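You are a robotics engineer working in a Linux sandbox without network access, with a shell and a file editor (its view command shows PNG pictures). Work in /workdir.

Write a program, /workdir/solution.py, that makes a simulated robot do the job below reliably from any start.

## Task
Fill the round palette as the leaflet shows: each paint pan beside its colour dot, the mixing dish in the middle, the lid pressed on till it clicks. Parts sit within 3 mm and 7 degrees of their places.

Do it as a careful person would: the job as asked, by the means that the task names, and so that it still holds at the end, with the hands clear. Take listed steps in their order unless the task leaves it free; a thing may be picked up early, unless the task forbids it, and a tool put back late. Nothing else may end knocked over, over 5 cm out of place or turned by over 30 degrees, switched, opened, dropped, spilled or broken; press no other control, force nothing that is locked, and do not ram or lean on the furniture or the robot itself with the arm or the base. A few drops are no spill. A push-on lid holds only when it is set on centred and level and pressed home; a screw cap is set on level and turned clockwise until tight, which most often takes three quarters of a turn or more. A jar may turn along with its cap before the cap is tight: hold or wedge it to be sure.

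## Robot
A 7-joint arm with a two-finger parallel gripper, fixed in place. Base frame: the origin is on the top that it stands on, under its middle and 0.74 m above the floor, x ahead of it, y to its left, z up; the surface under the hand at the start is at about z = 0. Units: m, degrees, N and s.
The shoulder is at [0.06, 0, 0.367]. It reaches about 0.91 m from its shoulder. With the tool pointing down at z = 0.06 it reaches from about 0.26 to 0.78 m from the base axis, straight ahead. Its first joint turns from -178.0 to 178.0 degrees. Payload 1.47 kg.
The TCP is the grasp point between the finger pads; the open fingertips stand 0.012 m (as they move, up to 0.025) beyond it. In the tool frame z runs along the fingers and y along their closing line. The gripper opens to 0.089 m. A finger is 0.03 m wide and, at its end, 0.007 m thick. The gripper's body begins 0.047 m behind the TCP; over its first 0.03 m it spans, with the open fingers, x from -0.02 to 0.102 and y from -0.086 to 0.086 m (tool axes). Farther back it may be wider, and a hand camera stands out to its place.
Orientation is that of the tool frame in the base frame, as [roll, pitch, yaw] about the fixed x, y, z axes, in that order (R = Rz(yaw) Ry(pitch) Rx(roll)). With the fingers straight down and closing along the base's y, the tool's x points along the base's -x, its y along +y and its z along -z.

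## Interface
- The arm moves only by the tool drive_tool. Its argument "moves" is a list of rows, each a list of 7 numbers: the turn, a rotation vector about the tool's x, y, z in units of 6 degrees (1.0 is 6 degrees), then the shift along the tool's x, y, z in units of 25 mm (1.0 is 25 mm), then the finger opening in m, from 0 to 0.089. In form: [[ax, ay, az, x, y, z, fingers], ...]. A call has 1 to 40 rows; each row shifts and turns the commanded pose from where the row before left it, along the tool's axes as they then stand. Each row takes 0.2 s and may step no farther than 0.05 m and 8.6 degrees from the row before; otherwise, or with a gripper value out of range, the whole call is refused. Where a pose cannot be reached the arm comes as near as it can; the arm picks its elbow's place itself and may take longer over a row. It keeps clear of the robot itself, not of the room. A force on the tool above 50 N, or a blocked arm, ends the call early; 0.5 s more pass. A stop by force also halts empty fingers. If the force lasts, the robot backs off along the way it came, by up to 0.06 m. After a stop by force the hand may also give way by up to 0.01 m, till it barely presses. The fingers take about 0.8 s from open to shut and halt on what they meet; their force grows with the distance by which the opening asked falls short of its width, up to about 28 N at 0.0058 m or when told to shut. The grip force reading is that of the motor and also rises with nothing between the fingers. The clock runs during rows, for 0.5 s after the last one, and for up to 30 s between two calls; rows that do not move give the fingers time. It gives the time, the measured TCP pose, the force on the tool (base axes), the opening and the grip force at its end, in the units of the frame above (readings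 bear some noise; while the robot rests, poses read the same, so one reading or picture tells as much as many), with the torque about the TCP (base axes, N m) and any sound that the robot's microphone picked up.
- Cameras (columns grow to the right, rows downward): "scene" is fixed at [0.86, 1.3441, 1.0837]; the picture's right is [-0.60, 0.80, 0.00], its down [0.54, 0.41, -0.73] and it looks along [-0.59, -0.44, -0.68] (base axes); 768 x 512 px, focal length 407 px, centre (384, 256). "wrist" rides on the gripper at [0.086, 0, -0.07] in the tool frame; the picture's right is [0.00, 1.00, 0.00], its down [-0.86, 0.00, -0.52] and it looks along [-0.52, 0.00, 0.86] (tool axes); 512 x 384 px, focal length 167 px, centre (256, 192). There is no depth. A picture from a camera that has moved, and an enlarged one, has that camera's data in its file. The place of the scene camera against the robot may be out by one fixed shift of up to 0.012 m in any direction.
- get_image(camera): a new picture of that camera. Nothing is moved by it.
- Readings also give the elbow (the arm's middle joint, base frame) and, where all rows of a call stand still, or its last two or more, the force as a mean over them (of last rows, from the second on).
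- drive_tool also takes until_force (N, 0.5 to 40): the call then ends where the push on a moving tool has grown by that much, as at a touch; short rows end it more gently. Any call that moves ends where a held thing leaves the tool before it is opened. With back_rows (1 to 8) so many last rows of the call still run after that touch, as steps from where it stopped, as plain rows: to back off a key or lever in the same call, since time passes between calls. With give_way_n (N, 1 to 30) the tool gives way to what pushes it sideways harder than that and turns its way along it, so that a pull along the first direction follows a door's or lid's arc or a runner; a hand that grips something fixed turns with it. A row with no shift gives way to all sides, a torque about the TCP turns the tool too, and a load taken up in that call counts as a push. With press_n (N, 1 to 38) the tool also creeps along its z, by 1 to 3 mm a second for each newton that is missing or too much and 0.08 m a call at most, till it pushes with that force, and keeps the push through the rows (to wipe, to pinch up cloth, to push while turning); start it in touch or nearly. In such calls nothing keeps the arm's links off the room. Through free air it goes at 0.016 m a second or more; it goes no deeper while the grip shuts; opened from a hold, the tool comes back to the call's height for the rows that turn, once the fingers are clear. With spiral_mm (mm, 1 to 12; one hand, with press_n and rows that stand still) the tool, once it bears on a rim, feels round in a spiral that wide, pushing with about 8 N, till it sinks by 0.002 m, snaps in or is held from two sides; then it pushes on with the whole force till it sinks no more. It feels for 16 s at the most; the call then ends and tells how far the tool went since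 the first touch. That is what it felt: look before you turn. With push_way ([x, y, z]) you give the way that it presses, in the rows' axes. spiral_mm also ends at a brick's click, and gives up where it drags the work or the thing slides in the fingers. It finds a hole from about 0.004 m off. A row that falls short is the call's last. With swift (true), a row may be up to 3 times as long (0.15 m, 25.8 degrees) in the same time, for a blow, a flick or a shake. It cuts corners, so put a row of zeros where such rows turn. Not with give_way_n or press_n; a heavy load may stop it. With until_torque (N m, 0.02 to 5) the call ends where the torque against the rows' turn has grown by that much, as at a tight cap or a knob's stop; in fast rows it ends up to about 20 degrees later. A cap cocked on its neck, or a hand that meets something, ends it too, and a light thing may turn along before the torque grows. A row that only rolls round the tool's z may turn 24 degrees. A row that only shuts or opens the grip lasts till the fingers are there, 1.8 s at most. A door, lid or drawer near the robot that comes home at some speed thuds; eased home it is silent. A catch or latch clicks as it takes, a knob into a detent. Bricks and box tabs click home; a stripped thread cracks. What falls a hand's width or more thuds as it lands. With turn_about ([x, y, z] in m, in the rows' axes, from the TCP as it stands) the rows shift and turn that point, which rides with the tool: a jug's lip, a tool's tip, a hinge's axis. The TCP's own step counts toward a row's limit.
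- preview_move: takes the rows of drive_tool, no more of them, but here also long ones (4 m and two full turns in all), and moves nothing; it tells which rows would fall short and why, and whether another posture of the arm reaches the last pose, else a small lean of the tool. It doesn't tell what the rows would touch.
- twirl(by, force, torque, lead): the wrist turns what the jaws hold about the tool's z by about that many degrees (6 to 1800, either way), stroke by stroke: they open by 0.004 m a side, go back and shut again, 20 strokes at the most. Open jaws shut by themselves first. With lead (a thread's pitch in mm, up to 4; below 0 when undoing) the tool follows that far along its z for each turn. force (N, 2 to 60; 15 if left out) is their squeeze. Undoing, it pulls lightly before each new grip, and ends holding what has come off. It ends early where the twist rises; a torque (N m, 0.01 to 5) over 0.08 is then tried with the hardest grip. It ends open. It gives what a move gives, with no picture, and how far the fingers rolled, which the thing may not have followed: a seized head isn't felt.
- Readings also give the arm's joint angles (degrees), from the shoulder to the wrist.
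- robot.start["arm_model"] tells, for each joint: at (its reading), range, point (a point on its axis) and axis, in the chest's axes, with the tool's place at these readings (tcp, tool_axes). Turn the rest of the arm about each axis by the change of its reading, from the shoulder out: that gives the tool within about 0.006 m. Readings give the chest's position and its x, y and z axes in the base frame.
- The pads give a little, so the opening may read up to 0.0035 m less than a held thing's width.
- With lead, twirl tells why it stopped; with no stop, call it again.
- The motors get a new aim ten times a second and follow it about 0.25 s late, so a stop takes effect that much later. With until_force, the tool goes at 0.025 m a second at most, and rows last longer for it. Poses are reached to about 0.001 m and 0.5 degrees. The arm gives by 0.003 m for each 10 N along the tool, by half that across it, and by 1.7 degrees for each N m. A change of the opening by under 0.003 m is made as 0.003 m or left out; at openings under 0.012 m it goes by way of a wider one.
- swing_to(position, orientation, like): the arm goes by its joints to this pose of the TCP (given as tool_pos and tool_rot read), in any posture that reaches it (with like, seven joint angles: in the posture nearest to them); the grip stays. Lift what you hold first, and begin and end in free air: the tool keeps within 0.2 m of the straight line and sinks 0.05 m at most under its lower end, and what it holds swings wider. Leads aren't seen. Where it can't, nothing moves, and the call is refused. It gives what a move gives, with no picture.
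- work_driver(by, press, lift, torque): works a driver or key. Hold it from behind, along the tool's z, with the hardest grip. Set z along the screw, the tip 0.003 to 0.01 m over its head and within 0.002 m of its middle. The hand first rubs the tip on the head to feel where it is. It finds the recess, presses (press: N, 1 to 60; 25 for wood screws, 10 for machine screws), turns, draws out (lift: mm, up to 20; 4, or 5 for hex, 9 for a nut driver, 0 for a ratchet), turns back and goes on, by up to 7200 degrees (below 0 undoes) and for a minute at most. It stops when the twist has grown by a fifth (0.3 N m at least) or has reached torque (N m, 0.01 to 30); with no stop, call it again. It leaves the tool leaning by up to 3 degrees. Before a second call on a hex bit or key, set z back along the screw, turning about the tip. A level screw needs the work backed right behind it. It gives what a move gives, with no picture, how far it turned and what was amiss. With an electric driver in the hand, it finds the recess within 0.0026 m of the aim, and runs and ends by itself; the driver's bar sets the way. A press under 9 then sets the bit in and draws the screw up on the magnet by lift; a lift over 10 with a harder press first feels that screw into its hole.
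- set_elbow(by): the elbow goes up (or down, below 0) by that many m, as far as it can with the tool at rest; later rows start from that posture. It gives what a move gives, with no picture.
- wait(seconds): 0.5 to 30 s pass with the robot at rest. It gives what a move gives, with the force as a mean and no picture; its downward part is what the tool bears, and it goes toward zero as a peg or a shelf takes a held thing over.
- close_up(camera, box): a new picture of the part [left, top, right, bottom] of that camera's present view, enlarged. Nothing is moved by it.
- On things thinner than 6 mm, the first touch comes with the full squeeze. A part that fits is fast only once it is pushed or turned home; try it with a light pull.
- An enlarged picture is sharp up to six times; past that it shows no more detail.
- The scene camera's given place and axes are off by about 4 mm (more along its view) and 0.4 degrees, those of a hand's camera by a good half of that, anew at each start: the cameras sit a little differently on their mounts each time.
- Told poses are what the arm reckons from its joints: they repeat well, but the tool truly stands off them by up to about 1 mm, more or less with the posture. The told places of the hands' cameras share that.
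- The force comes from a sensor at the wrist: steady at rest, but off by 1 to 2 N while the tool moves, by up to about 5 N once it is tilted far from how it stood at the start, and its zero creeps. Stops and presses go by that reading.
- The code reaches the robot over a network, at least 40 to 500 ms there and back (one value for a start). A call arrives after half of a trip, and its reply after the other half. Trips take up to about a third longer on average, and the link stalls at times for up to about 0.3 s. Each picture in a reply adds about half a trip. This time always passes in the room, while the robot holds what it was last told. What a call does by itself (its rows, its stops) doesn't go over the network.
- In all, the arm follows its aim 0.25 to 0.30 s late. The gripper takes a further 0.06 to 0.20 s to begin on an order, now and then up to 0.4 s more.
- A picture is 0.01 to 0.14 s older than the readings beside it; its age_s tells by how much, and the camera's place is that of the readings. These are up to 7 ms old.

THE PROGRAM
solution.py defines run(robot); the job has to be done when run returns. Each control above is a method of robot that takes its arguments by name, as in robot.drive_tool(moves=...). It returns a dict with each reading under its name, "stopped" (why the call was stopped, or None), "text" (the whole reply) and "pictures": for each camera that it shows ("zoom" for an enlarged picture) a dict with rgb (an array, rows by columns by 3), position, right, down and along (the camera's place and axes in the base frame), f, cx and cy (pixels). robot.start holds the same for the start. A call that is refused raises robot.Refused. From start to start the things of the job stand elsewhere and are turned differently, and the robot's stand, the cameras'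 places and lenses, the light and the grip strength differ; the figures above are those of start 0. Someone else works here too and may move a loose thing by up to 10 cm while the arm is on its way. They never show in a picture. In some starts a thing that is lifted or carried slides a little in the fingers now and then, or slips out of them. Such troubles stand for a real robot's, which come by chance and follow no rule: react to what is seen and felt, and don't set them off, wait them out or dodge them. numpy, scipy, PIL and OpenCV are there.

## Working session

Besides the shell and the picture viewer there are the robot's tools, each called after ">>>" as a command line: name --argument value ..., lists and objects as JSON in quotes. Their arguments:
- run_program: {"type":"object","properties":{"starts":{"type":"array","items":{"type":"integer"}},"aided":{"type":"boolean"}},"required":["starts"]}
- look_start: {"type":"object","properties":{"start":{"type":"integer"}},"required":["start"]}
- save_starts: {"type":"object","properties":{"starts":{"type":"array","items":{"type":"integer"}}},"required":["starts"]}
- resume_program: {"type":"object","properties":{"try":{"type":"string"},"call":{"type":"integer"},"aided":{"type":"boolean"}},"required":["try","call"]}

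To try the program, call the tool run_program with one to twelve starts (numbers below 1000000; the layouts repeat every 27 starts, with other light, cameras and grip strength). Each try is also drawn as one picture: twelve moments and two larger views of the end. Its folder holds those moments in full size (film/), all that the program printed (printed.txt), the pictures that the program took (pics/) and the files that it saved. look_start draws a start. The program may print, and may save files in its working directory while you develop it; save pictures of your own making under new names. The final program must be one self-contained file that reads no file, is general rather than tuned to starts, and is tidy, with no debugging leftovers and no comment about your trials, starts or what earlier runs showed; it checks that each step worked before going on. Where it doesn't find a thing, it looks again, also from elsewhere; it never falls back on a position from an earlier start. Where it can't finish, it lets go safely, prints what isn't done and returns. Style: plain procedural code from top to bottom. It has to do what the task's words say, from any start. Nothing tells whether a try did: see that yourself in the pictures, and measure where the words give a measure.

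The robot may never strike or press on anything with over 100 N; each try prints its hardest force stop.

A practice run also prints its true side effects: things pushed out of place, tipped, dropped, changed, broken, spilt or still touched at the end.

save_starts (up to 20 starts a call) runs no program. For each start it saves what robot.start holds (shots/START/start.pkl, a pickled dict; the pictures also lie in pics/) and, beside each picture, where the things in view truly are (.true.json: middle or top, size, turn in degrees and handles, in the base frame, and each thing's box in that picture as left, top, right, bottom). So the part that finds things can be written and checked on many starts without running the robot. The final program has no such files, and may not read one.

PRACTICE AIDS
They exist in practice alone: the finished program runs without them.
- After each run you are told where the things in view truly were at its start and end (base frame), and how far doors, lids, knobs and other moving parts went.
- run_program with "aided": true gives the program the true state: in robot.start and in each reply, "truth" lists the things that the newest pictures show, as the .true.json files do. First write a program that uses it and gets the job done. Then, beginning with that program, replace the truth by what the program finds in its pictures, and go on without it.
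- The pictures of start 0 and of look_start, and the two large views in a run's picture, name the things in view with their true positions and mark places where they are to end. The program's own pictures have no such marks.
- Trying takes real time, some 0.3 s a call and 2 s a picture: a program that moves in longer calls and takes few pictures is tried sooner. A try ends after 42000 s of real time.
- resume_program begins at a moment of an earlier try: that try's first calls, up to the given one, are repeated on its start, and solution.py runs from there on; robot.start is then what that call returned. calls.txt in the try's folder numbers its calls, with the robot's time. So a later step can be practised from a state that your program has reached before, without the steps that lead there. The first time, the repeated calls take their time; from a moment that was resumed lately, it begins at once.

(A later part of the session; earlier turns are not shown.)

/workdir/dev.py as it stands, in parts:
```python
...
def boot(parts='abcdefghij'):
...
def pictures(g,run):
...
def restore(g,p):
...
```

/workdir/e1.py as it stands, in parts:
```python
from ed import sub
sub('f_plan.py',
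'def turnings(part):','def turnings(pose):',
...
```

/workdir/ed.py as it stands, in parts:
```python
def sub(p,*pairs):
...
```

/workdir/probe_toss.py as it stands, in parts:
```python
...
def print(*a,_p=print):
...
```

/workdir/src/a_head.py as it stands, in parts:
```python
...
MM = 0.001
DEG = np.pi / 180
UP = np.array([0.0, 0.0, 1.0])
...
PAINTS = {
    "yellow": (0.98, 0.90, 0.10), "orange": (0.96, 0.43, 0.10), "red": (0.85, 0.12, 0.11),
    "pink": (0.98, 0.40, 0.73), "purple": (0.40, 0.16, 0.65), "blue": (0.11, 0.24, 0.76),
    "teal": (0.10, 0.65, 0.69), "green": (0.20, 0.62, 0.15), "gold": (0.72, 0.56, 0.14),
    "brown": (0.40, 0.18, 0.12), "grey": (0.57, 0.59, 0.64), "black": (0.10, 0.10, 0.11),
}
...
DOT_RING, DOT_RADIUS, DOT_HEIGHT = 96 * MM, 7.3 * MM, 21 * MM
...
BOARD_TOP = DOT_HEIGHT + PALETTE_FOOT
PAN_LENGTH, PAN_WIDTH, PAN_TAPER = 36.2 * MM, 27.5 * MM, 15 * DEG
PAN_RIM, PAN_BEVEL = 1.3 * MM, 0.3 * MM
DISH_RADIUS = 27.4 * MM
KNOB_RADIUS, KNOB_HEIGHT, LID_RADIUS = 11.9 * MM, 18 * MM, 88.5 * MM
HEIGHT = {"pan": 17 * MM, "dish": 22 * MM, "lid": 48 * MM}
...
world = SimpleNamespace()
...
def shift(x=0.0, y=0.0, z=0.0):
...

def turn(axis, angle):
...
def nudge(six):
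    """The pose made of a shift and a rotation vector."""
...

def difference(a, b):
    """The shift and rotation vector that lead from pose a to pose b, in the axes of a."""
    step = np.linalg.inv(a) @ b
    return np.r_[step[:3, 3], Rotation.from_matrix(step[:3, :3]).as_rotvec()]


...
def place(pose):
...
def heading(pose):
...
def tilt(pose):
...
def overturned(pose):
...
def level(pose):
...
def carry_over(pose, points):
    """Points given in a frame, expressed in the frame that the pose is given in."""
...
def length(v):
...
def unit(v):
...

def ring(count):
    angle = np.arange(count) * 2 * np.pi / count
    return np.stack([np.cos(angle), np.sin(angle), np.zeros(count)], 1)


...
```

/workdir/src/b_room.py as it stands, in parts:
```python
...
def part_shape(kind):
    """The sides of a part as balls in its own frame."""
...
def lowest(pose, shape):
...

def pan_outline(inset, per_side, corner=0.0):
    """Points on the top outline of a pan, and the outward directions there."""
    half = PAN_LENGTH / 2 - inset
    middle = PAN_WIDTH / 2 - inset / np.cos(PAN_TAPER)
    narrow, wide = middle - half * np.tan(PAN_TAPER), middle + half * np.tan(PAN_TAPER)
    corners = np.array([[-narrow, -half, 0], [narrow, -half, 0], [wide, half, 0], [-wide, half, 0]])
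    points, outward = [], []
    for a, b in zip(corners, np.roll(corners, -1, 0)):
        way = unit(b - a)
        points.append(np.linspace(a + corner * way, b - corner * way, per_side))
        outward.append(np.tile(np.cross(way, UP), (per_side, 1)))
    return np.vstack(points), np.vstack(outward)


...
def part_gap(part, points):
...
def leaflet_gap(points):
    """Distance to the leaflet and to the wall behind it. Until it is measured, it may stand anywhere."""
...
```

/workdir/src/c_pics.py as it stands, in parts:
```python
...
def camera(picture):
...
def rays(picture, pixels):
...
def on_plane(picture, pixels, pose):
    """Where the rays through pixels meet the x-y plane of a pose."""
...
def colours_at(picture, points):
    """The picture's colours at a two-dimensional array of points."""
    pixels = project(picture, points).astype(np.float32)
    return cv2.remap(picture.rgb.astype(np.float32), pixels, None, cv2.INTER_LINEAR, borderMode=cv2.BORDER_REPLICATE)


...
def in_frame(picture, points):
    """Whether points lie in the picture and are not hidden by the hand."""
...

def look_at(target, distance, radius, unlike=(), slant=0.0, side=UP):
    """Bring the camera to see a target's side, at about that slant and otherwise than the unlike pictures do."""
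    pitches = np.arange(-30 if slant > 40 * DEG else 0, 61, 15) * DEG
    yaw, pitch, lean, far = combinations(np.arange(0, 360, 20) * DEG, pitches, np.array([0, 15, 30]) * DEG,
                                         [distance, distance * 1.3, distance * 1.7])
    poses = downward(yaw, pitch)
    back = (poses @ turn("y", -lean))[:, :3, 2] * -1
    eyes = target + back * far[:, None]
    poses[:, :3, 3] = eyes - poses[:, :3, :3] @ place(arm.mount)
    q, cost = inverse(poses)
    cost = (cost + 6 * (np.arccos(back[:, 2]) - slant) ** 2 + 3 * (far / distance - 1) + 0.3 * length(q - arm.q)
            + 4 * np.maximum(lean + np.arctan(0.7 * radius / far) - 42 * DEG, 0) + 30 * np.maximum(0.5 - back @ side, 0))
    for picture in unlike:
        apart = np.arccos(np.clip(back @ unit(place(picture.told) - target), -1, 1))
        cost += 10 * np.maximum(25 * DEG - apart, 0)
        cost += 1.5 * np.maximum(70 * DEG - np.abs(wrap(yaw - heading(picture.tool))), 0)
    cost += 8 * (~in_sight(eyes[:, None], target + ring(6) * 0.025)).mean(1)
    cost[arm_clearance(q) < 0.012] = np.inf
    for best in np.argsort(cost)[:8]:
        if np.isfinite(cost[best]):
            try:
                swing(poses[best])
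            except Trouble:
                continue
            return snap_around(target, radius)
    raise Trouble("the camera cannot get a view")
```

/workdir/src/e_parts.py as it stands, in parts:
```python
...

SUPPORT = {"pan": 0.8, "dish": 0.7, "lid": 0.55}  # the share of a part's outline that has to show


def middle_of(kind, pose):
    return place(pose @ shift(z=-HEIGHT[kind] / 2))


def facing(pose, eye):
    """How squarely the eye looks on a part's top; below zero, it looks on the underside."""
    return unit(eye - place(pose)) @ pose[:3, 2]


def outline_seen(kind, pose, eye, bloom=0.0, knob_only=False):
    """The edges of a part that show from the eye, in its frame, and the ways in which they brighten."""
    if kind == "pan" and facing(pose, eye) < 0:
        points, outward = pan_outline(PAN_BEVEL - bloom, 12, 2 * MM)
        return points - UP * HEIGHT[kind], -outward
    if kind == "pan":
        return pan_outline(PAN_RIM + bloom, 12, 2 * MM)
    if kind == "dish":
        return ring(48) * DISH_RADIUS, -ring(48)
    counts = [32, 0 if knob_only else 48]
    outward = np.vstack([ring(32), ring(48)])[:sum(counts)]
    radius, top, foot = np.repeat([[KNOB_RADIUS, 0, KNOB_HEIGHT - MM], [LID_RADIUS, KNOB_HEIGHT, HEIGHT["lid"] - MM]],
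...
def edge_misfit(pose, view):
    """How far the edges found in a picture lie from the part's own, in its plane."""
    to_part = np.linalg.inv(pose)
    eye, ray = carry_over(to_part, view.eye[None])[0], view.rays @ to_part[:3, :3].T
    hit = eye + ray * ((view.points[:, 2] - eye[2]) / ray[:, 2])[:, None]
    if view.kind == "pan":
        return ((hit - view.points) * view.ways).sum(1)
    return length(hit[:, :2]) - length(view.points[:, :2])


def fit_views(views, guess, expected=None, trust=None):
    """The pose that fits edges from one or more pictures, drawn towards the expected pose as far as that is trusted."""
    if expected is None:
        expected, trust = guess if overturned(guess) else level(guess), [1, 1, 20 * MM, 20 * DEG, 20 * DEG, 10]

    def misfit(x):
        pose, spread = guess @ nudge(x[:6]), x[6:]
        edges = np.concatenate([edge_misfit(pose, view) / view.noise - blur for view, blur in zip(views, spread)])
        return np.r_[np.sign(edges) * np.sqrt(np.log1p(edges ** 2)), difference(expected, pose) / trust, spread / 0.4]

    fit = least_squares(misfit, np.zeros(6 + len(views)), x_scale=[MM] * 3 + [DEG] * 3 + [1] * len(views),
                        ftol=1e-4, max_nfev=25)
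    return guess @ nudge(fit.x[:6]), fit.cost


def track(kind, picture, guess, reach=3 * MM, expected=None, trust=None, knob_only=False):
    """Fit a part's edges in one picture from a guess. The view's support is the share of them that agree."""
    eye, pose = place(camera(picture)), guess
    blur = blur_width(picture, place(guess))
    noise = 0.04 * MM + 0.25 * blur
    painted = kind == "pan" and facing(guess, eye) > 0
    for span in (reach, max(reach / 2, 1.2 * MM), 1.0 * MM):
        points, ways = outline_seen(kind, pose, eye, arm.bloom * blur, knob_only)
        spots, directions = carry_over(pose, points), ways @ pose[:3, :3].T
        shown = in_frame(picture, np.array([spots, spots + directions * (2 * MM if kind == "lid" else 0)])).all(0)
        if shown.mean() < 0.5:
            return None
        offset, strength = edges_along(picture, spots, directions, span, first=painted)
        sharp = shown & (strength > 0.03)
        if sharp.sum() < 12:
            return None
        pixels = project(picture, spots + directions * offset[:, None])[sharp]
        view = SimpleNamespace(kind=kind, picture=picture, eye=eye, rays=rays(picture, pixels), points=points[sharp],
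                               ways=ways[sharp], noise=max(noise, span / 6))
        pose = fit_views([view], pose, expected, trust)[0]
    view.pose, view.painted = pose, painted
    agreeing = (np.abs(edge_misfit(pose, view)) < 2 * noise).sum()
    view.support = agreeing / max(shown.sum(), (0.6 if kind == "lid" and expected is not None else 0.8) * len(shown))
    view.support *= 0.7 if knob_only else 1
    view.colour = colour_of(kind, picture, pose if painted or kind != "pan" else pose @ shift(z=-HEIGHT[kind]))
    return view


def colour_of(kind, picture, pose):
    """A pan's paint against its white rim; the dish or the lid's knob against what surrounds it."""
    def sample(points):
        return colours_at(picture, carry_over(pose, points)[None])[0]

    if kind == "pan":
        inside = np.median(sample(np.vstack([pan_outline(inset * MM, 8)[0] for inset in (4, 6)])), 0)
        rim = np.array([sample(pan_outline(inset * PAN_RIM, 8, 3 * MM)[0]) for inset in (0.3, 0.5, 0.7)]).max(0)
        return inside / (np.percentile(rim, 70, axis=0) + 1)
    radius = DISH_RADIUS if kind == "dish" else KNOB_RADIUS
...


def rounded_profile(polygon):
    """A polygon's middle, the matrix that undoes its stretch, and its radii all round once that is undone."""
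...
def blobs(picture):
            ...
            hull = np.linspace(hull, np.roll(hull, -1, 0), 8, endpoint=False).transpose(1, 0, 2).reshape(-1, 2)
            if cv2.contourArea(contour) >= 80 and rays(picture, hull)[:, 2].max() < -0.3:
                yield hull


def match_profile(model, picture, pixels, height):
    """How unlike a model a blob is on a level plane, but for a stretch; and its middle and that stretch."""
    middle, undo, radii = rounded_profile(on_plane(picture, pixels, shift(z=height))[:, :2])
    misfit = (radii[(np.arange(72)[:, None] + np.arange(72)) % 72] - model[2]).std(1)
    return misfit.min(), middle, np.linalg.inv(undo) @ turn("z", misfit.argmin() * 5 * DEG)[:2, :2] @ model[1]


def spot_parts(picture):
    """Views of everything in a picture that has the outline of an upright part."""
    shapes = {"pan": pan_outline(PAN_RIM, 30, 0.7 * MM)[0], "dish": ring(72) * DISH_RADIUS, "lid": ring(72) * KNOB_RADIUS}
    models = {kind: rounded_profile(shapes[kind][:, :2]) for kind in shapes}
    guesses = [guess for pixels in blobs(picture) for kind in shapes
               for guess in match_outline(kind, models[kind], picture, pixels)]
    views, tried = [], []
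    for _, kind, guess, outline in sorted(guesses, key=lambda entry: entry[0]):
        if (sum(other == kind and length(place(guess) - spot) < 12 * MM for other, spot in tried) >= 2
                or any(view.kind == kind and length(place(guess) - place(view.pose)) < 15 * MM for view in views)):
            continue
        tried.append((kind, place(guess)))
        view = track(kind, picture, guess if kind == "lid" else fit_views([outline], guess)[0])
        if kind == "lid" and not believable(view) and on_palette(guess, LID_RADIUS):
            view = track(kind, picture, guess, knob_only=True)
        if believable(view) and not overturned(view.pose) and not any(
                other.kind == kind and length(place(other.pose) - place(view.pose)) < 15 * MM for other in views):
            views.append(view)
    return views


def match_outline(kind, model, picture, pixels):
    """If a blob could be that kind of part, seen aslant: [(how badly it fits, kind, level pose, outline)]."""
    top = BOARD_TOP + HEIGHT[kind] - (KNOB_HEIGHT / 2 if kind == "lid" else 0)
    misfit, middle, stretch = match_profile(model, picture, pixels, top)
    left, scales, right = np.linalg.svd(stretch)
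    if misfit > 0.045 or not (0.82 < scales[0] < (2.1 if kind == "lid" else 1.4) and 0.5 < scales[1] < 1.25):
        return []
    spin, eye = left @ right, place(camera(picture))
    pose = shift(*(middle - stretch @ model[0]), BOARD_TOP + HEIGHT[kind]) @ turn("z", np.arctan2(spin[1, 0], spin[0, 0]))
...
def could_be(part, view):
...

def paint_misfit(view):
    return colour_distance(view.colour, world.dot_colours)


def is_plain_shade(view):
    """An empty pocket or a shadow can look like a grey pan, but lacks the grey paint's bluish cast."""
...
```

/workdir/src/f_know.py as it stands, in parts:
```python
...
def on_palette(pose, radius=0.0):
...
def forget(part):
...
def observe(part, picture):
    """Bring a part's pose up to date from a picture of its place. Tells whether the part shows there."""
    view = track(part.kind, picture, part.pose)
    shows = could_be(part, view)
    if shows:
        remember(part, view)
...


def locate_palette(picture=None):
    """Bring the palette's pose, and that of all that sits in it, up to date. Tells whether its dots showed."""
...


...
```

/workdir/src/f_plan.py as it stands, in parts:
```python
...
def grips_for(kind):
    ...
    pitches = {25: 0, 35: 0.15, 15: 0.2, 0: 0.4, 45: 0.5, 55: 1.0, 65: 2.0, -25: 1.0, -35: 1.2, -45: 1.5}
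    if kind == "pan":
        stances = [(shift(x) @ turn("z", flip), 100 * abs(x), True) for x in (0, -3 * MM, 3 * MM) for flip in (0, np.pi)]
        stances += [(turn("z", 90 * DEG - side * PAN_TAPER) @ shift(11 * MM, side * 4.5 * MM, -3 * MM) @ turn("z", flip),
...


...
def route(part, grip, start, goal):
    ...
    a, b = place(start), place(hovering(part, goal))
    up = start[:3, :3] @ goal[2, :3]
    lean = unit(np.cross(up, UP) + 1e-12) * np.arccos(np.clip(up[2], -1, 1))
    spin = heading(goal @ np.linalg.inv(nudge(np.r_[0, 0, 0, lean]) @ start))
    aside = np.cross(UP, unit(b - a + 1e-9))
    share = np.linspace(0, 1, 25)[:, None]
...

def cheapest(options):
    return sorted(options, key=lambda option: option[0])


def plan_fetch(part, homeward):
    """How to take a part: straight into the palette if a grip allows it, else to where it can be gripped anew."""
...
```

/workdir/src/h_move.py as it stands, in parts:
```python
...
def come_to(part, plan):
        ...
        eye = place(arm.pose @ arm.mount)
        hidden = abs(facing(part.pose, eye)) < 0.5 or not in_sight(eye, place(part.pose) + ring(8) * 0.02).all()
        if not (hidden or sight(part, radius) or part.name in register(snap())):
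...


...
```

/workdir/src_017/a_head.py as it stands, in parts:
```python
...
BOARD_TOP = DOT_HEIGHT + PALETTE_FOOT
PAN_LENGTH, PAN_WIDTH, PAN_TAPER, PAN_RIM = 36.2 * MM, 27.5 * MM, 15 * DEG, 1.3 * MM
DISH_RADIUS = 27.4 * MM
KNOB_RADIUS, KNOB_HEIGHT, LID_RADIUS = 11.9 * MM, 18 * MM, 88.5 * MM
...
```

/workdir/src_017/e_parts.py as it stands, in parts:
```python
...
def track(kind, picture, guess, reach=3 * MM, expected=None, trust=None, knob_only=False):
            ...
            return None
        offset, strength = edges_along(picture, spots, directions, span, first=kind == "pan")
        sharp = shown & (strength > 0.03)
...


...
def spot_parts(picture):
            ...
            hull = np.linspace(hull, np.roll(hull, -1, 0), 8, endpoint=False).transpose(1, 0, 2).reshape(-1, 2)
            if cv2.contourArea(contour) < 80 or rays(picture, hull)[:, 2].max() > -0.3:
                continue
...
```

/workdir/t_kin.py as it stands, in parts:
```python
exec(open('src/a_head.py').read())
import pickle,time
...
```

View /workdir/m1.png

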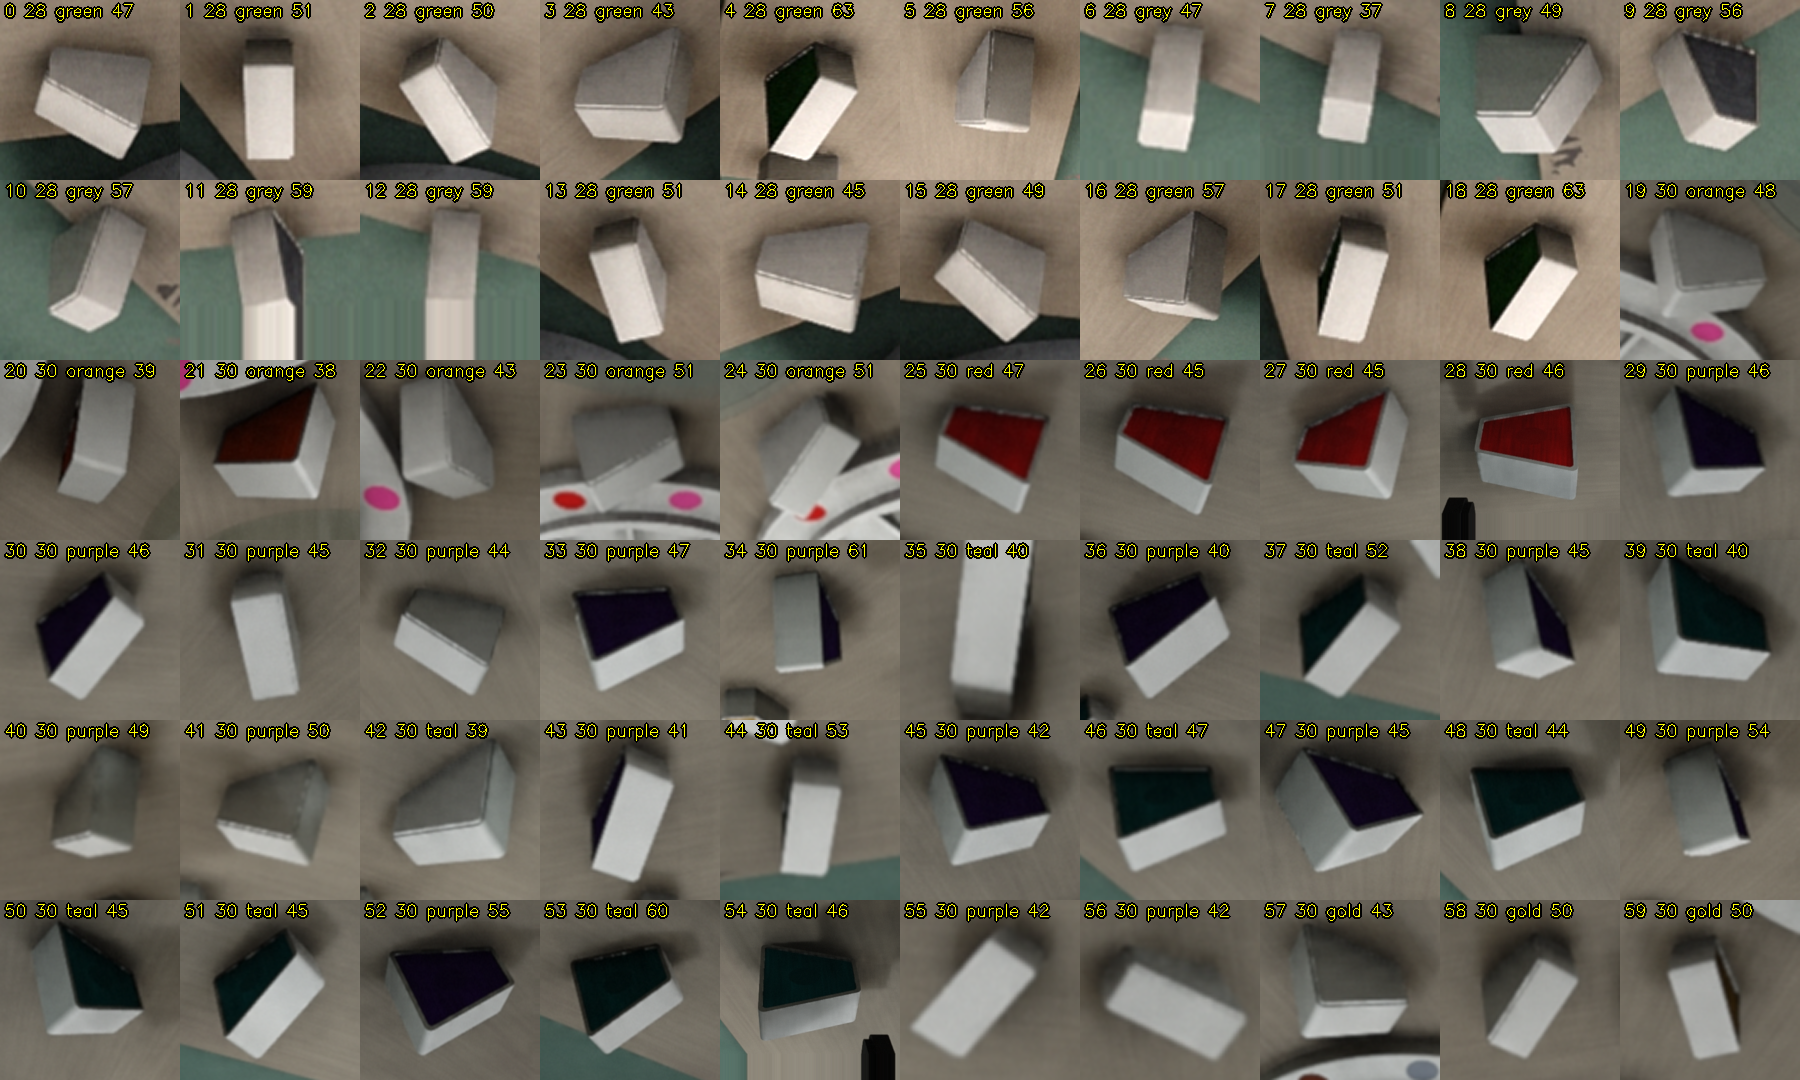

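```bash
cd /workdir && cp -r src src_018 && python3 - <<'E'
from ed import sub
import re
sub('b_room.py',
'''def pan_outline(inset, per_side, corner=0.0):
    """Points on the top outline of a pan, and the outward directions there."""
    half = PAN_LENGTH / 2 - inset
    middle = PAN_WIDTH / 2 - inset / np.cos(PAN_TAPER)
    narrow, wide = middle - half * np.tan(PAN_TAPER), middle + half * np.tan(PAN_TAPER)
    corners = np.array([[-narrow, -half, 0], [narrow, -half, 0], [wide, half, 0], [-wide, half, 0]])
    points, outward = [], []
    for a, b in zip(corners, np.roll(corners, -1, 0)):
        way = unit(b - a)
        points.append(np.linspace(a + corner * way, b - corner * way, per_side))
        outward.append(np.tile(np.cross(way, UP), (per_side, 1)))
    return np.vstack(points), np.vstack(outward)
''','''def pan_corners(inset=0.0):
    half = PAN_LENGTH / 2 - inset
    middle = PAN_WIDTH / 2 - inset / np.cos(PAN_TAPER)
    narrow, wide = middle - half * np.tan(PAN_TAPER), middle + half * np.tan(PAN_TAPER)
    return np.array([[-narrow, -half, 0], [narrow, -half, 0], [wide, half, 0], [-wide, half, 0]])


def face_outline(corners, per_side, corner=0.0):
    """Points on the edges of a face, and the outward directions there."""
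    ways = unit(np.roll(corners, -1, 0) - corners)
    points = np.linspace(corners + corner * ways, np.roll(corners, -1, 0) - corner * ways, per_side, axis=1)
    return points.reshape(-1, 3), np.repeat(np.cross(ways, normal_of(corners)), per_side, axis=0)


def pan_outline(inset, per_side, corner=0.0):
    return face_outline(pan_corners(inset), per_side, corner)


def normal_of(corners):
    return unit(np.cross(corners[..., 1, :] - corners[..., 0, :], corners[..., 2, :] - corners[..., 1, :]))


# A pan's faces by their corners: the top, the underside, the narrow end, a side, the wide end, the other side.
PAN_FACES = np.vstack([pan_corners(), pan_corners() - UP * HEIGHT["pan"]])[
    [[0, 1, 2, 3], [7, 6, 5, 4], [4, 5, 1, 0], [5, 6, 2, 1], [6, 7, 3, 2], [7, 4, 0, 3]]]


def face_towards(pose, way):
    return PAN_FACES[(normal_of(PAN_FACES) @ (way @ pose[:3, :3])).argmax()]


def settled(pose):
    """A pan's pose once it has tipped, over its lowest corner, onto the face that looks down most."""
    corners = carry_over(pose, face_towards(pose, -UP))
    pivot = shift(*corners[corners[:, 2].argmin()])
    return pivot @ swivel(normal_of(corners), -UP) @ np.linalg.inv(pivot) @ pose


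def rolled_over(pose, angle):
    """A pan's pose after a roll about its long axis. Half a roll leaves its outline where it is."""
    return pose @ shift(z=-HEIGHT["pan"] / 2) @ turn("y", angle) @ shift(z=HEIGHT["pan"] / 2)
''')
sub('a_head.py','''def difference(a, b):''','''def swivel(a, b):
    """The smallest turn that takes the direction a to the direction b."""
    return nudge(np.r_[0, 0, 0, unit(np.cross(a, b) + 1e-12) * np.arccos(np.clip(a @ b, -1, 1))])


def difference(a, b):''',
'''PAN_LENGTH, PAN_WIDTH, PAN_TAPER = 36.2 * MM, 27.5 * MM, 15 * DEG
PAN_RIM, PAN_BEVEL = 1.3 * MM, 0.3 * MM
''','''PAN_LENGTH, PAN_WIDTH, PAN_TAPER, PAN_RIM = 36.2 * MM, 27.5 * MM, 15 * DEG, 1.3 * MM
''')
sub('f_plan.py','''    up = start[:3, :3] @ goal[2, :3]
    lean = unit(np.cross(up, UP) + 1e-12) * np.arccos(np.clip(up[2], -1, 1))
    spin = heading(goal @ np.linalg.inv(nudge(np.r_[0, 0, 0, lean]) @ start))
''','''    righting = swivel(start[:3, :3] @ goal[2, :3], UP)
    lean, spin = difference(np.eye(4), righting)[3:], heading(goal @ np.linalg.inv(righting @ start))
''')
E
cp src_017/e_parts.py src/e_parts.py && python3 - <<'E'
from ed import sub
sub('e_parts.py',
'''SUPPORT = {"pan": 0.8, "dish": 0.7, "lid": 0.55}  # the share of a part's outline that has to show


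def outline_seen(kind, pose, eye, bloom=0.0, knob_only=False):
    """The edges of a part that show from the eye, in its frame, and the ways in which they brighten."""
    if kind == "pan":
''','''SUPPORT = {"pan": 0.8, "dish": 0.7, "lid": 0.55}  # the share of a part's outline that has to show


def middle_of(kind, pose):
    return place(pose @ shift(z=-HEIGHT[kind] / 2))


def upper_side(pose):
    """The normal of the face by which a part is seen, in its frame: its top, or what is uppermost of an overturned pan."""
    return normal_of(face_towards(pose, UP)) if overturned(pose) else UP


def squareness(pose, eye):
    return unit(eye - place(pose)) @ pose[:3, :3] @ upper_side(pose)


def outline_seen(kind, pose, eye, bloom=0.0, knob_only=False):
    """The edges of a part that show from the eye, in its frame, and the ways in which they brighten."""
    if kind == "pan" and overturned(pose):
        points, outward = face_outline(face_towards(pose, UP), 12, 2 * MM)
        return points + outward * bloom, -outward
    if kind == "pan":
''',
'''    hit = eye + ray * ((view.points[:, 2] - eye[2]) / ray[:, 2])[:, None]
''','''    hit = eye + ray * ((view.points - eye) @ view.normal / (ray @ view.normal))[:, None]
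''',
'''    if expected is None:
        expected, trust = level(guess), [1, 1, 20 * MM, 20 * DEG, 20 * DEG, 10]
''','''    if expected is None and overturned(guess):
        expected, trust = settled(guess), [30 * MM] * 3 + [10 * DEG] * 3
    elif expected is None:
        expected, trust = level(guess), [1, 1, 20 * MM, 20 * DEG, 20 * DEG, 10]
''',
'span, first=kind == "pan")','span, first=kind == "pan" and not overturned(pose))',
'''ways=ways[sharp], noise=max(noise, span / 6))''','''ways=ways[sharp], normal=upper_side(pose), noise=max(noise, span / 6))''',
'''    """A pan's paint against its white rim; the dish or the lid's knob against what surrounds it."""
''','''    """A pan's paint, or its upper face, against its white rim; the dish or the lid's knob against what surrounds it."""
''',
'''    if kind == "pan":
        inside = np.median(''','''    if kind == "pan" and overturned(pose):
        face = face_towards(pose, UP)
        points, outward = face_outline(face, 8, 3 * MM)
        return np.percentile(sample((points + face.mean(0)) / 2), 20, axis=0) / (np.median(sample(points - outward * MM), 0) + 1)
    if kind == "pan":
        inside = np.median(''',
'''def spot_parts(picture):
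    """Views of everything in a picture that has the outline of a part."""
''','''def shape_of(kind, lying=np.eye(4)):
    """How a part looks from above when it lies like that on the board."""
    pose = shift(z=BOARD_TOP - lowest(lying, part_shape(kind))) @ lying
    points = {"pan": face_outline(face_towards(pose, UP) if overturned(pose) else pan_corners(PAN_RIM), 30, 0.7 * MM)[0],
              "dish": ring(72) * DISH_RADIUS, "lid": ring(72) * KNOB_RADIUS - UP * KNOB_HEIGHT / 2}[kind]
    points = carry_over(pose, points)
    return SimpleNamespace(kind=kind, pose=pose, height=points[:, 2].mean(), profile=rounded_profile(points[:, :2]))


UPRIGHT_SHAPES = [shape_of(kind) for kind in HEIGHT]
FALLEN_SHAPES = [shape_of("pan", swivel(normal, -UP)) for normal in normal_of(PAN_FACES[[0, 2, 3, 4]])]


def blobs(picture):
    """The outlines, in pixels, of the plump patches that are lighter, darker or redder than what is round them."""
''',
'''    shapes = {"pan": pan_outline(PAN_RIM, 30, 0.7 * MM)[0], "dish": ring(72) * DISH_RADIUS, "lid": ring(72) * KNOB_RADIUS}
    models = {kind: rounded_profile(shapes[kind][:, :2]) for kind in shapes}
    guesses = []
''','',
)
s=open('/workdir/src/e_parts.py').read()
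a=s.index('            if cv2.contourArea(contour) < 80 or rays');b=s.index('def paint_misfit')
s=s[:a]+'''            if cv2.contourArea(contour) >= 80 and rays(picture, hull)[:, 2].max() < -0.3:
                yield hull


def match_outline(shape, picture, pixels):
    """The ways in which a blob could be that shape, seen aslant: how badly it fits, the resting pose, the outline."""
    middle, undo, radii = rounded_profile(on_plane(picture, pixels, shift(z=shape.height))[:, :2])
    misfit = (radii[(np.arange(72)[:, None] + np.arange(72)) % 72] - shape.profile[2]).std(1)
    for step in (misfit.argmin() + np.arange(0, 72, 18 if overturned(shape.pose) else 72)) % 72:
        stretch = np.linalg.inv(undo) @ turn("z", step * 5 * DEG)[:2, :2] @ shape.profile[1]
        left, scales, right = np.linalg.svd(stretch)
        if misfit[step] < 0.045 and 0.82 < scales[0] < (2.1 if shape.kind == "lid" else 1.4) and 0.5 < scales[1] < 1.25:
            spin, eye = left @ right, place(camera(picture))
            pose = shift(*(middle - spin @ shape.profile[0])) @ turn("z", np.arctan2(spin[1, 0], spin[0, 0])) @ shape.pose
            points, ways = outline_seen(shape.kind, pose, eye)
            flat = (carry_over(shape.pose, points)[:, :2] - shape.profile[0]) @ stretch.T + middle
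            yield misfit[step] + 0.1 * abs(np.log(scales[0])), pose, SimpleNamespace(
                kind=shape.kind, eye=eye, rays=unit(np.c_[flat, np.full(len(flat), shape.height)] - eye), points=points,
                ways=ways, normal=upper_side(pose), noise=2 * MM)


def spot_parts(picture, shapes=UPRIGHT_SHAPES):
    """Views of everything in a picture that has one of these shapes."""
    def alike(a, b, gap):
        return length(place(a) - place(b)) < gap and (shapes is UPRIGHT_SHAPES or length(difference(a, b)[3:]) < 20 * DEG)

    views, tried = [], []
    guesses = [guess for pixels in blobs(picture) for shape in shapes for guess in match_outline(shape, picture, pixels)]
    for _, guess, outline in cheapest(guesses):
        kind = outline.kind
        if (sum(other == kind and alike(guess, pose, 12 * MM) for other, pose in tried) >= 2
                or any(view.kind == kind and alike(guess, view.pose, 15 * MM) for view in views)):
            continue
        tried.append((kind, guess))
        view = track(kind, picture, guess if kind == "lid" else fit_views([outline], guess)[0])
        if kind == "lid" and not believable(view) and on_palette(guess, LID_RADIUS):
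            view = track(kind, picture, guess, knob_only=True)
        if (believable(view) and overturned(view.pose) == overturned(guess)
                and not any(other.kind == kind and alike(other.pose, view.pose, 15 * MM) for other in views)):
            views.append(view)
    return views


def believable(view, leniency=1.0):
    if view is None or not -0.016 < middle_of(view.kind, view.pose)[2] - HEIGHT[view.kind] / 2 < 0.06:
        return False
    if (view.support < SUPPORT[view.kind] * leniency or squareness(view.pose, view.eye) < 0.4
            or leaflet_gap(place(view.pose)[None])[0] < 5 * MM):
        return False
    if overturned(view.pose):
        return view.kind == "pan" and view.colour.min() > 0.9
    if view.kind == "pan":
        return paint_misfit(view).min() < 0.7 and not is_plain_shade(view)
    if view.kind == "dish":
        return view.colour.min() > 1.05
    return view.colour[0] > 1.2 * view.colour[1]


def paint_shade(pose, pictures):
    """How light a fallen pan's paint would be against its upper face; between paint and white if no picture shows it."""
    paint, upper = (carry_over(pose, (face_outline(face, 4)[0] + face.mean(0)) / 2)
                    for face in (PAN_FACES[0], face_towards(pose, UP)))
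    shades = [np.divide(*np.median(colours_at(picture, np.array([paint, upper])).min(2) + 1, axis=1)) for picture in pictures
              if unit(place(picture.told) - place(pose)) @ pose[:3, 2] > 0.25 and in_frame(picture, paint).all()]
    return np.median(shades) if shades else 0.36


'''+s[b:]
open('/workdir/src/e_parts.py','w').write(s)
sub('f_plan.py','''def cheapest(options):
    return sorted(options, key=lambda option: option[0])


''','')
sub('a_head.py','''def ring(count):''','''def cheapest(options):
    return sorted(options, key=lambda option: option[0])


def ring(count):''')
sub('f_know.py','''    shows = could_be(part, view)
''','''    if view is not None and overturned(view.pose):
        shows = overturned(part.pose) and believable(view, leniency=0.75)
    else:
        shows = believable(view) and (part.kind != "pan" or list(PAINTS)[paint_misfit(view).argmin()] == part.name)
''',
'''def locate_palette(''','''def pick_out_fallen(part, pictures):
    """Find an overturned pan that the last picture and two of the others agree on. Tells whether there is one."""
    before = part.last_seen
    for view in sorted(spot_parts(pictures[-1], FALLEN_SHAPES), key=lambda view: -view.support):
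        part.pose, part.views = view.pose, [view]
        for picture in pictures[:-1]:
            if len(part.views) < 3:
                observe(part, picture)
        middle = middle_of("pan", part.pose)
        if (len(part.views) == 3 and middle[2] > DOT_HEIGHT * on_palette(part.pose, -0.02)
                and all(other.pose is None or other is part or part_gap(other, middle[None])[0] > 0
                        for other in world.parts.values())):
            return True
    forget(part)
    part.last_seen = before
    return False


def locate_palette(''')
sub('c_pics.py',
'''def look_at(target, distance, radius, unlike=(), slant=0.0, side=UP):
    """Bring the camera to see a target's side, at about that slant and otherwise than the unlike pictures do."""
''','''def look_at(target, distance, radius, unlike=(), slant=0.0, side=UP):
    """Bring the camera to see that side of a target, at about that slant and otherwise than the unlike pictures do."""
''')
sub('h_move.py','abs(facing(part.pose, eye)) < 0.5','squareness(part.pose, eye) < 0.5')
E
cat > t_ov3.py <<'E'
from dev import *
g=boot();globals().update(g)
"replay: from each drop on, feed the study/find_overturned pictures to pick_out_fallen"
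import re
for run in sys.argv[1:]:
    P=pictures(g,run);groups=[];last=None
    for p in P:
        if p.tag in('look_at<study','look_at<find_overturned'):
            if last is None or not groups[-1] or any(q.tag not in('look_at<study','look_at<find_overturned') for q in P if last<q.i<p.i): groups.append([])
            groups[-1].append(p);last=p.i
    done=set()
    for G in groups:
        if len(G)<4: continue
        p=G[0];restore(g,p)
        ctr=on_plane(p,p.size/2.,shift(z=.021))
        C=[(length(np.array(t['centre'])-ctr),n,t) for n,t in G[1].T.items() if 'pan' in n and t['tilt']>55 and world.parts[n.split()[0]].pose is None]
        if not C or min(C,key=lambda c:c[0])[0]>.13: continue
        d,n,t=min(C,key=lambda c:c[0]);key=(n,tuple(np.round(t['centre'],2)))
        if key in done: continue
        done.add(key);part=world.parts[n.split()[0]];t0=time.time();ok=False
        for k in range(3,min(len(G),9)+1):
            ok=pick_out_fallen(part,G[:k])
            if ok: break
        s=f"{run[2]}/{run[-2:]} {p.i} {part.name} t{t['tilt']} z{t['centre'][2]} d{d*1000:.0f} n{len(G)}: "
        if ok:
            e=(middle_of('pan',part.pose)-t['centre'])*1000
            s+=f"k{k} err {e.round(1)} t{tilt(part.pose)/DEG:.0f} unrest {length(difference(part.pose,settled(part.pose))[3:])/DEG:.0f}"
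            if t['tilt']<130: s+=' shade '+str([(round(paint_shade(rolled_over(part.pose,a*DEG),G[:12]),2),round(heading(rolled_over(part.pose,a*DEG))/DEG)) for a in ((0,90,180,270) if abs(part.pose[2,1])>.7 else (0,180))]).replace('np.float64','').replace('np.float32','')+f" true {t['yaw']}"
        else: s+='NOT FOUND'
        print(s,f"{time.time()-t0:.0f}s",flush=True)
E
OMP_NUM_THREADS=1 python3 t_ov3.py 018_start28 018_start30 017_start30 017_start34 > o0.txt 2>&1 & OMP_NUM_THREADS=1 python3 t_ov3.py 018_start34 018_start41 017_start41 017_start28 > o1.txt 2>&1; wait; cat o0.txt o1.txt | cut -c1-200
```

```text
8/28 268 green t90 z0.022 d35 n12: k3 err [-5.3  2.1 -1.5] t90 unrest 29 shade [((0.02), 160), ((0.87), -110), ((0.54), -20), ((0.86), 70)] true 160.0 1s
8/28 587 grey t90 z0.027 d128 n12: k3 err [1.3 1.9 0.5] t95 unrest 8 shade [((0.69), -163), ((0.24), 107), (0.36, 17), ((0.4), -73)] true 108.0 2s
8/30 86 orange t90 z0.022 d47 n12: k5 err [ 1.1 -1.3  0.3] t91 unrest 4 shade [((0.58), -17), ((0.03), 163)] true 159.0 3s
8/30 388 red t180 z0.018 d22 n7: NOT FOUND 2s
8/30 428 red t90 z0.022 d44 n8: k4 err [-1.7 -5.5 -1.7] t87 unrest 30 shade [((0.05), 59), (0.36, 151), (0.36, -121), ((1.0), -29)] true 59.0 1s
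8/30 557 purple t180 z0.035 d39 n8: NOT FOUND 3s
8/30 644 purple t90 z0.022 d47 n12: k3 err [ 0.8 -0.1  0.2] t89 unrest 1 shade [((0.03), 91), ((0.36), -89)] true 94.0 1s
8/30 1069 gold t90 z0.022 d68 n12: k3 err [ 1.1 -0.3  0.3] t90 unrest 1 shade [((0.31), 78), ((0.03), -102)] true -101.0 2s
7/30 96 orange t90 z0.027 d56 n4: k3 err [-0.8 -1.4 -0.3] t90 unrest 5 shade [(0.36, -128), ((0.6), 142), ((0.36), 52), ((0.51), -38)] true -127.0 2s
7/30 605 green t180 z0.018 d61 n4: k3 err [-18.9 -30.9   9. ] t90 unrest 1 1s
7/30 918 brown t180 z0.018 d113 n4: NOT FOUND 2s
7/34 260 blue t90 z0.022 d100 n4: NOT FOUND 1s
8/34 264 purple t180 z0.018 d117 n7: NOT FOUND 2s
8/34 300 purple t90 z0.022 d45 n12: k3 err [ 2.1 -6.  -1.5] t89 unrest 27 shade [((0.43), -59), ((1.03), 31), ((0.04), 121), ((1.82), -149)] true 121.0 1s
8/34 779 black t180 z0.018 d41 n10: NOT FOUND 3s
8/34 862 purple t90 z0.022 d38 n10: k4 err [ 0.1 -1.7  0.5] t90 unrest 1 shade [(0.36, -56), ((0.03), 124)] true 125.0 1s
8/41 161 pink t90 z0.022 d93 n16: k3 err [ 0.5 -0.7  0.7] t90 unrest 0 shade [((0.12), -66), ((0.27), 114)] true -66.0 1s
8/41 453 grey t180 z0.035 d69 n15: NOT FOUND 4s
7/41 153 red t180 z0.018 d93 n4: NOT FOUND 2s
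7/41 781 green t90 z0.022 d83 n4: NOT FOUND 1s
7/41 2110 blue t180 z0.018 d95 n4: NOT FOUND 1s
7/28 60 yellow t90 z0.022 d58 n4: k3 err [ 1.1  5.6 -1.5] t89 unrest 30 shade [((0.07), -103), (0.36, -13), ((0.23), 77), ((1.89), 167)] true -103.0 1s
7/28 681 green t180 z0.035 d25 n4: NOT FOUND 1s
7/28 3422 yellow t90 z0.022 d37 n4: k3 err [-0.6 -0.1  0.6] t91 unrest 1 shade [(0.36, 78), ((0.05), -102)] true -106.0 1s
7/28 3811 green t180 z0.035 d37 n4: NOT FOUND 1s
```

```bash
cd /workdir && python3 - <<'E'
from ed import sub
sub('a_head.py','unit(np.cross(a, b) + 1e-12)','unit(np.cross(a, b) + [0, 1e-12, 0])')
sub('f_know.py','''    before = part.last_seen
    for view in sorted(spot_parts(pictures[-1], FALLEN_SHAPES), key=lambda view: -view.support):
''','''    found, last_seen = [], part.last_seen
    for view in spot_parts(pictures[-1], FALLEN_SHAPES):
''','''            return True
    forget(part)
    part.last_seen = before
    return False
''','''            found.append((length(difference(part.pose, settled(part.pose))[3:]), part.pose, part.views))
    _, part.pose, part.views = cheapest(found)[0] if found else (0, None, [])
    part.last_seen = place(part.pose) if found else last_seen
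    return bool(found)
''')
E
OMP_NUM_THREADS=1 python3 t_ov3.py 018_start28 018_start30 017_start30 017_start34 > o0.txt 2>&1 & OMP_NUM_THREADS=1 python3 t_ov3.py 018_start34 018_start41 017_start41 017_start28 > o1.txt 2>&1; wait; cat o0.txt o1.txt | cut -c1-170
```

```text
8/28 268 green t90 z0.022 d35 n12: k3 err [-5.3  2.1 -1.5] t90 unrest 29 shade [((0.02), 160), ((0.87), -110), ((0.54), -20), ((0.86), 70)] true 160.0 1s
8/28 587 grey t90 z0.027 d128 n12: k3 err [-1.1 -0.1  0.2] t86 unrest 4 shade [((0.24), 109), (0.36, 19), ((0.39), -71), ((0.68), -161)] true 108.0 2s
8/30 86 orange t90 z0.022 d47 n12: k5 err [ 1.1 -1.3  0.3] t91 unrest 4 shade [((0.58), -17), ((0.03), 163)] true 159.0 4s
8/30 388 red t180 z0.018 d22 n7: k3 err [ 0.9  0.5 -0.1] t179 unrest 1 1s
8/30 428 red t90 z0.022 d44 n8: k4 err [ 0.8 -0.7  0.8] t93 unrest 3 shade [(0.36, -110), ((0.04), 70)] true 59.0 3s
8/30 557 purple t180 z0.035 d39 n8: k3 err [ 1.   0.5 -2.4] t179 unrest 1 1s
8/30 644 purple t90 z0.022 d47 n12: k3 err [ 0.8 -0.1  0.2] t89 unrest 1 shade [((0.03), 91), ((0.36), -89)] true 94.0 1s
8/30 1069 gold t90 z0.022 d68 n12: k3 err [ 1.1 -0.3  0.3] t90 unrest 1 shade [((0.31), 78), ((0.03), -102)] true -101.0 2s
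7/30 96 orange t90 z0.027 d56 n4: k3 err [-0.8 -1.4 -0.3] t90 unrest 5 shade [((0.36), 52), ((0.51), -38), (0.36, -128), ((0.6), 142)] true -127.0 3s
7/30 605 green t180 z0.018 d61 n4: k3 err [ 0.4 -0.5 -1.6] t180 unrest 0 2s
7/30 918 brown t180 z0.018 d113 n4: k3 err [-0.1 -1.9 -0.5] t180 unrest 0 2s
7/34 260 blue t90 z0.022 d100 n4: NOT FOUND 3s
8/34 264 purple t180 z0.018 d117 n7: k4 err [-0.3  0.1  1.1] t180 unrest 0 3s
8/34 300 purple t90 z0.022 d45 n12: k3 err [-0.5 -1.6  1.7] t89 unrest 1 shade [((0.46), -62), ((0.04), 118)] true 121.0 1s
8/34 779 black t180 z0.018 d41 n10: k3 err [-1.5 -1.  -0.1] t179 unrest 1 1s
8/34 862 purple t90 z0.022 d38 n10: k4 err [ 0.1 -1.7  0.5] t90 unrest 1 shade [(0.36, -56), ((0.03), 124)] true 125.0 3s
8/41 161 pink t90 z0.022 d93 n16: k3 err [ 0.5 -0.7  0.7] t90 unrest 0 shade [((0.12), -66), ((0.27), 114)] true -66.0 1s
8/41 453 grey t180 z0.035 d69 n15: k3 err [ 0.5 -0.3 -0.7] t179 unrest 1 1s
7/41 153 red t180 z0.018 d93 n4: k3 err [ 0.7 -1.4 -2. ] t180 unrest 0 3s
7/41 781 green t90 z0.022 d83 n4: NOT FOUND 2s
7/41 2110 blue t180 z0.018 d95 n4: k3 err [ 1.1 -0.6 -0.9] t179 unrest 1 1s
7/28 60 yellow t90 z0.022 d58 n4: k3 err [-0.1  0.4  1. ] t91 unrest 1 shade [((0.23), 80), ((0.06), -100)] true -103.0 2s
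7/28 681 green t180 z0.035 d25 n4: NOT FOUND 2s
7/28 3422 yellow t90 z0.022 d37 n4: k3 err [-0.6 -0.1  0.6] t91 unrest 1 shade [(0.36, 78), ((0.05), -102)] true -106.0 2s
7/28 3811 green t180 z0.035 d37 n4: k4 err [-0.5 -0.3 -0.4] t179 unrest 1 3s
```

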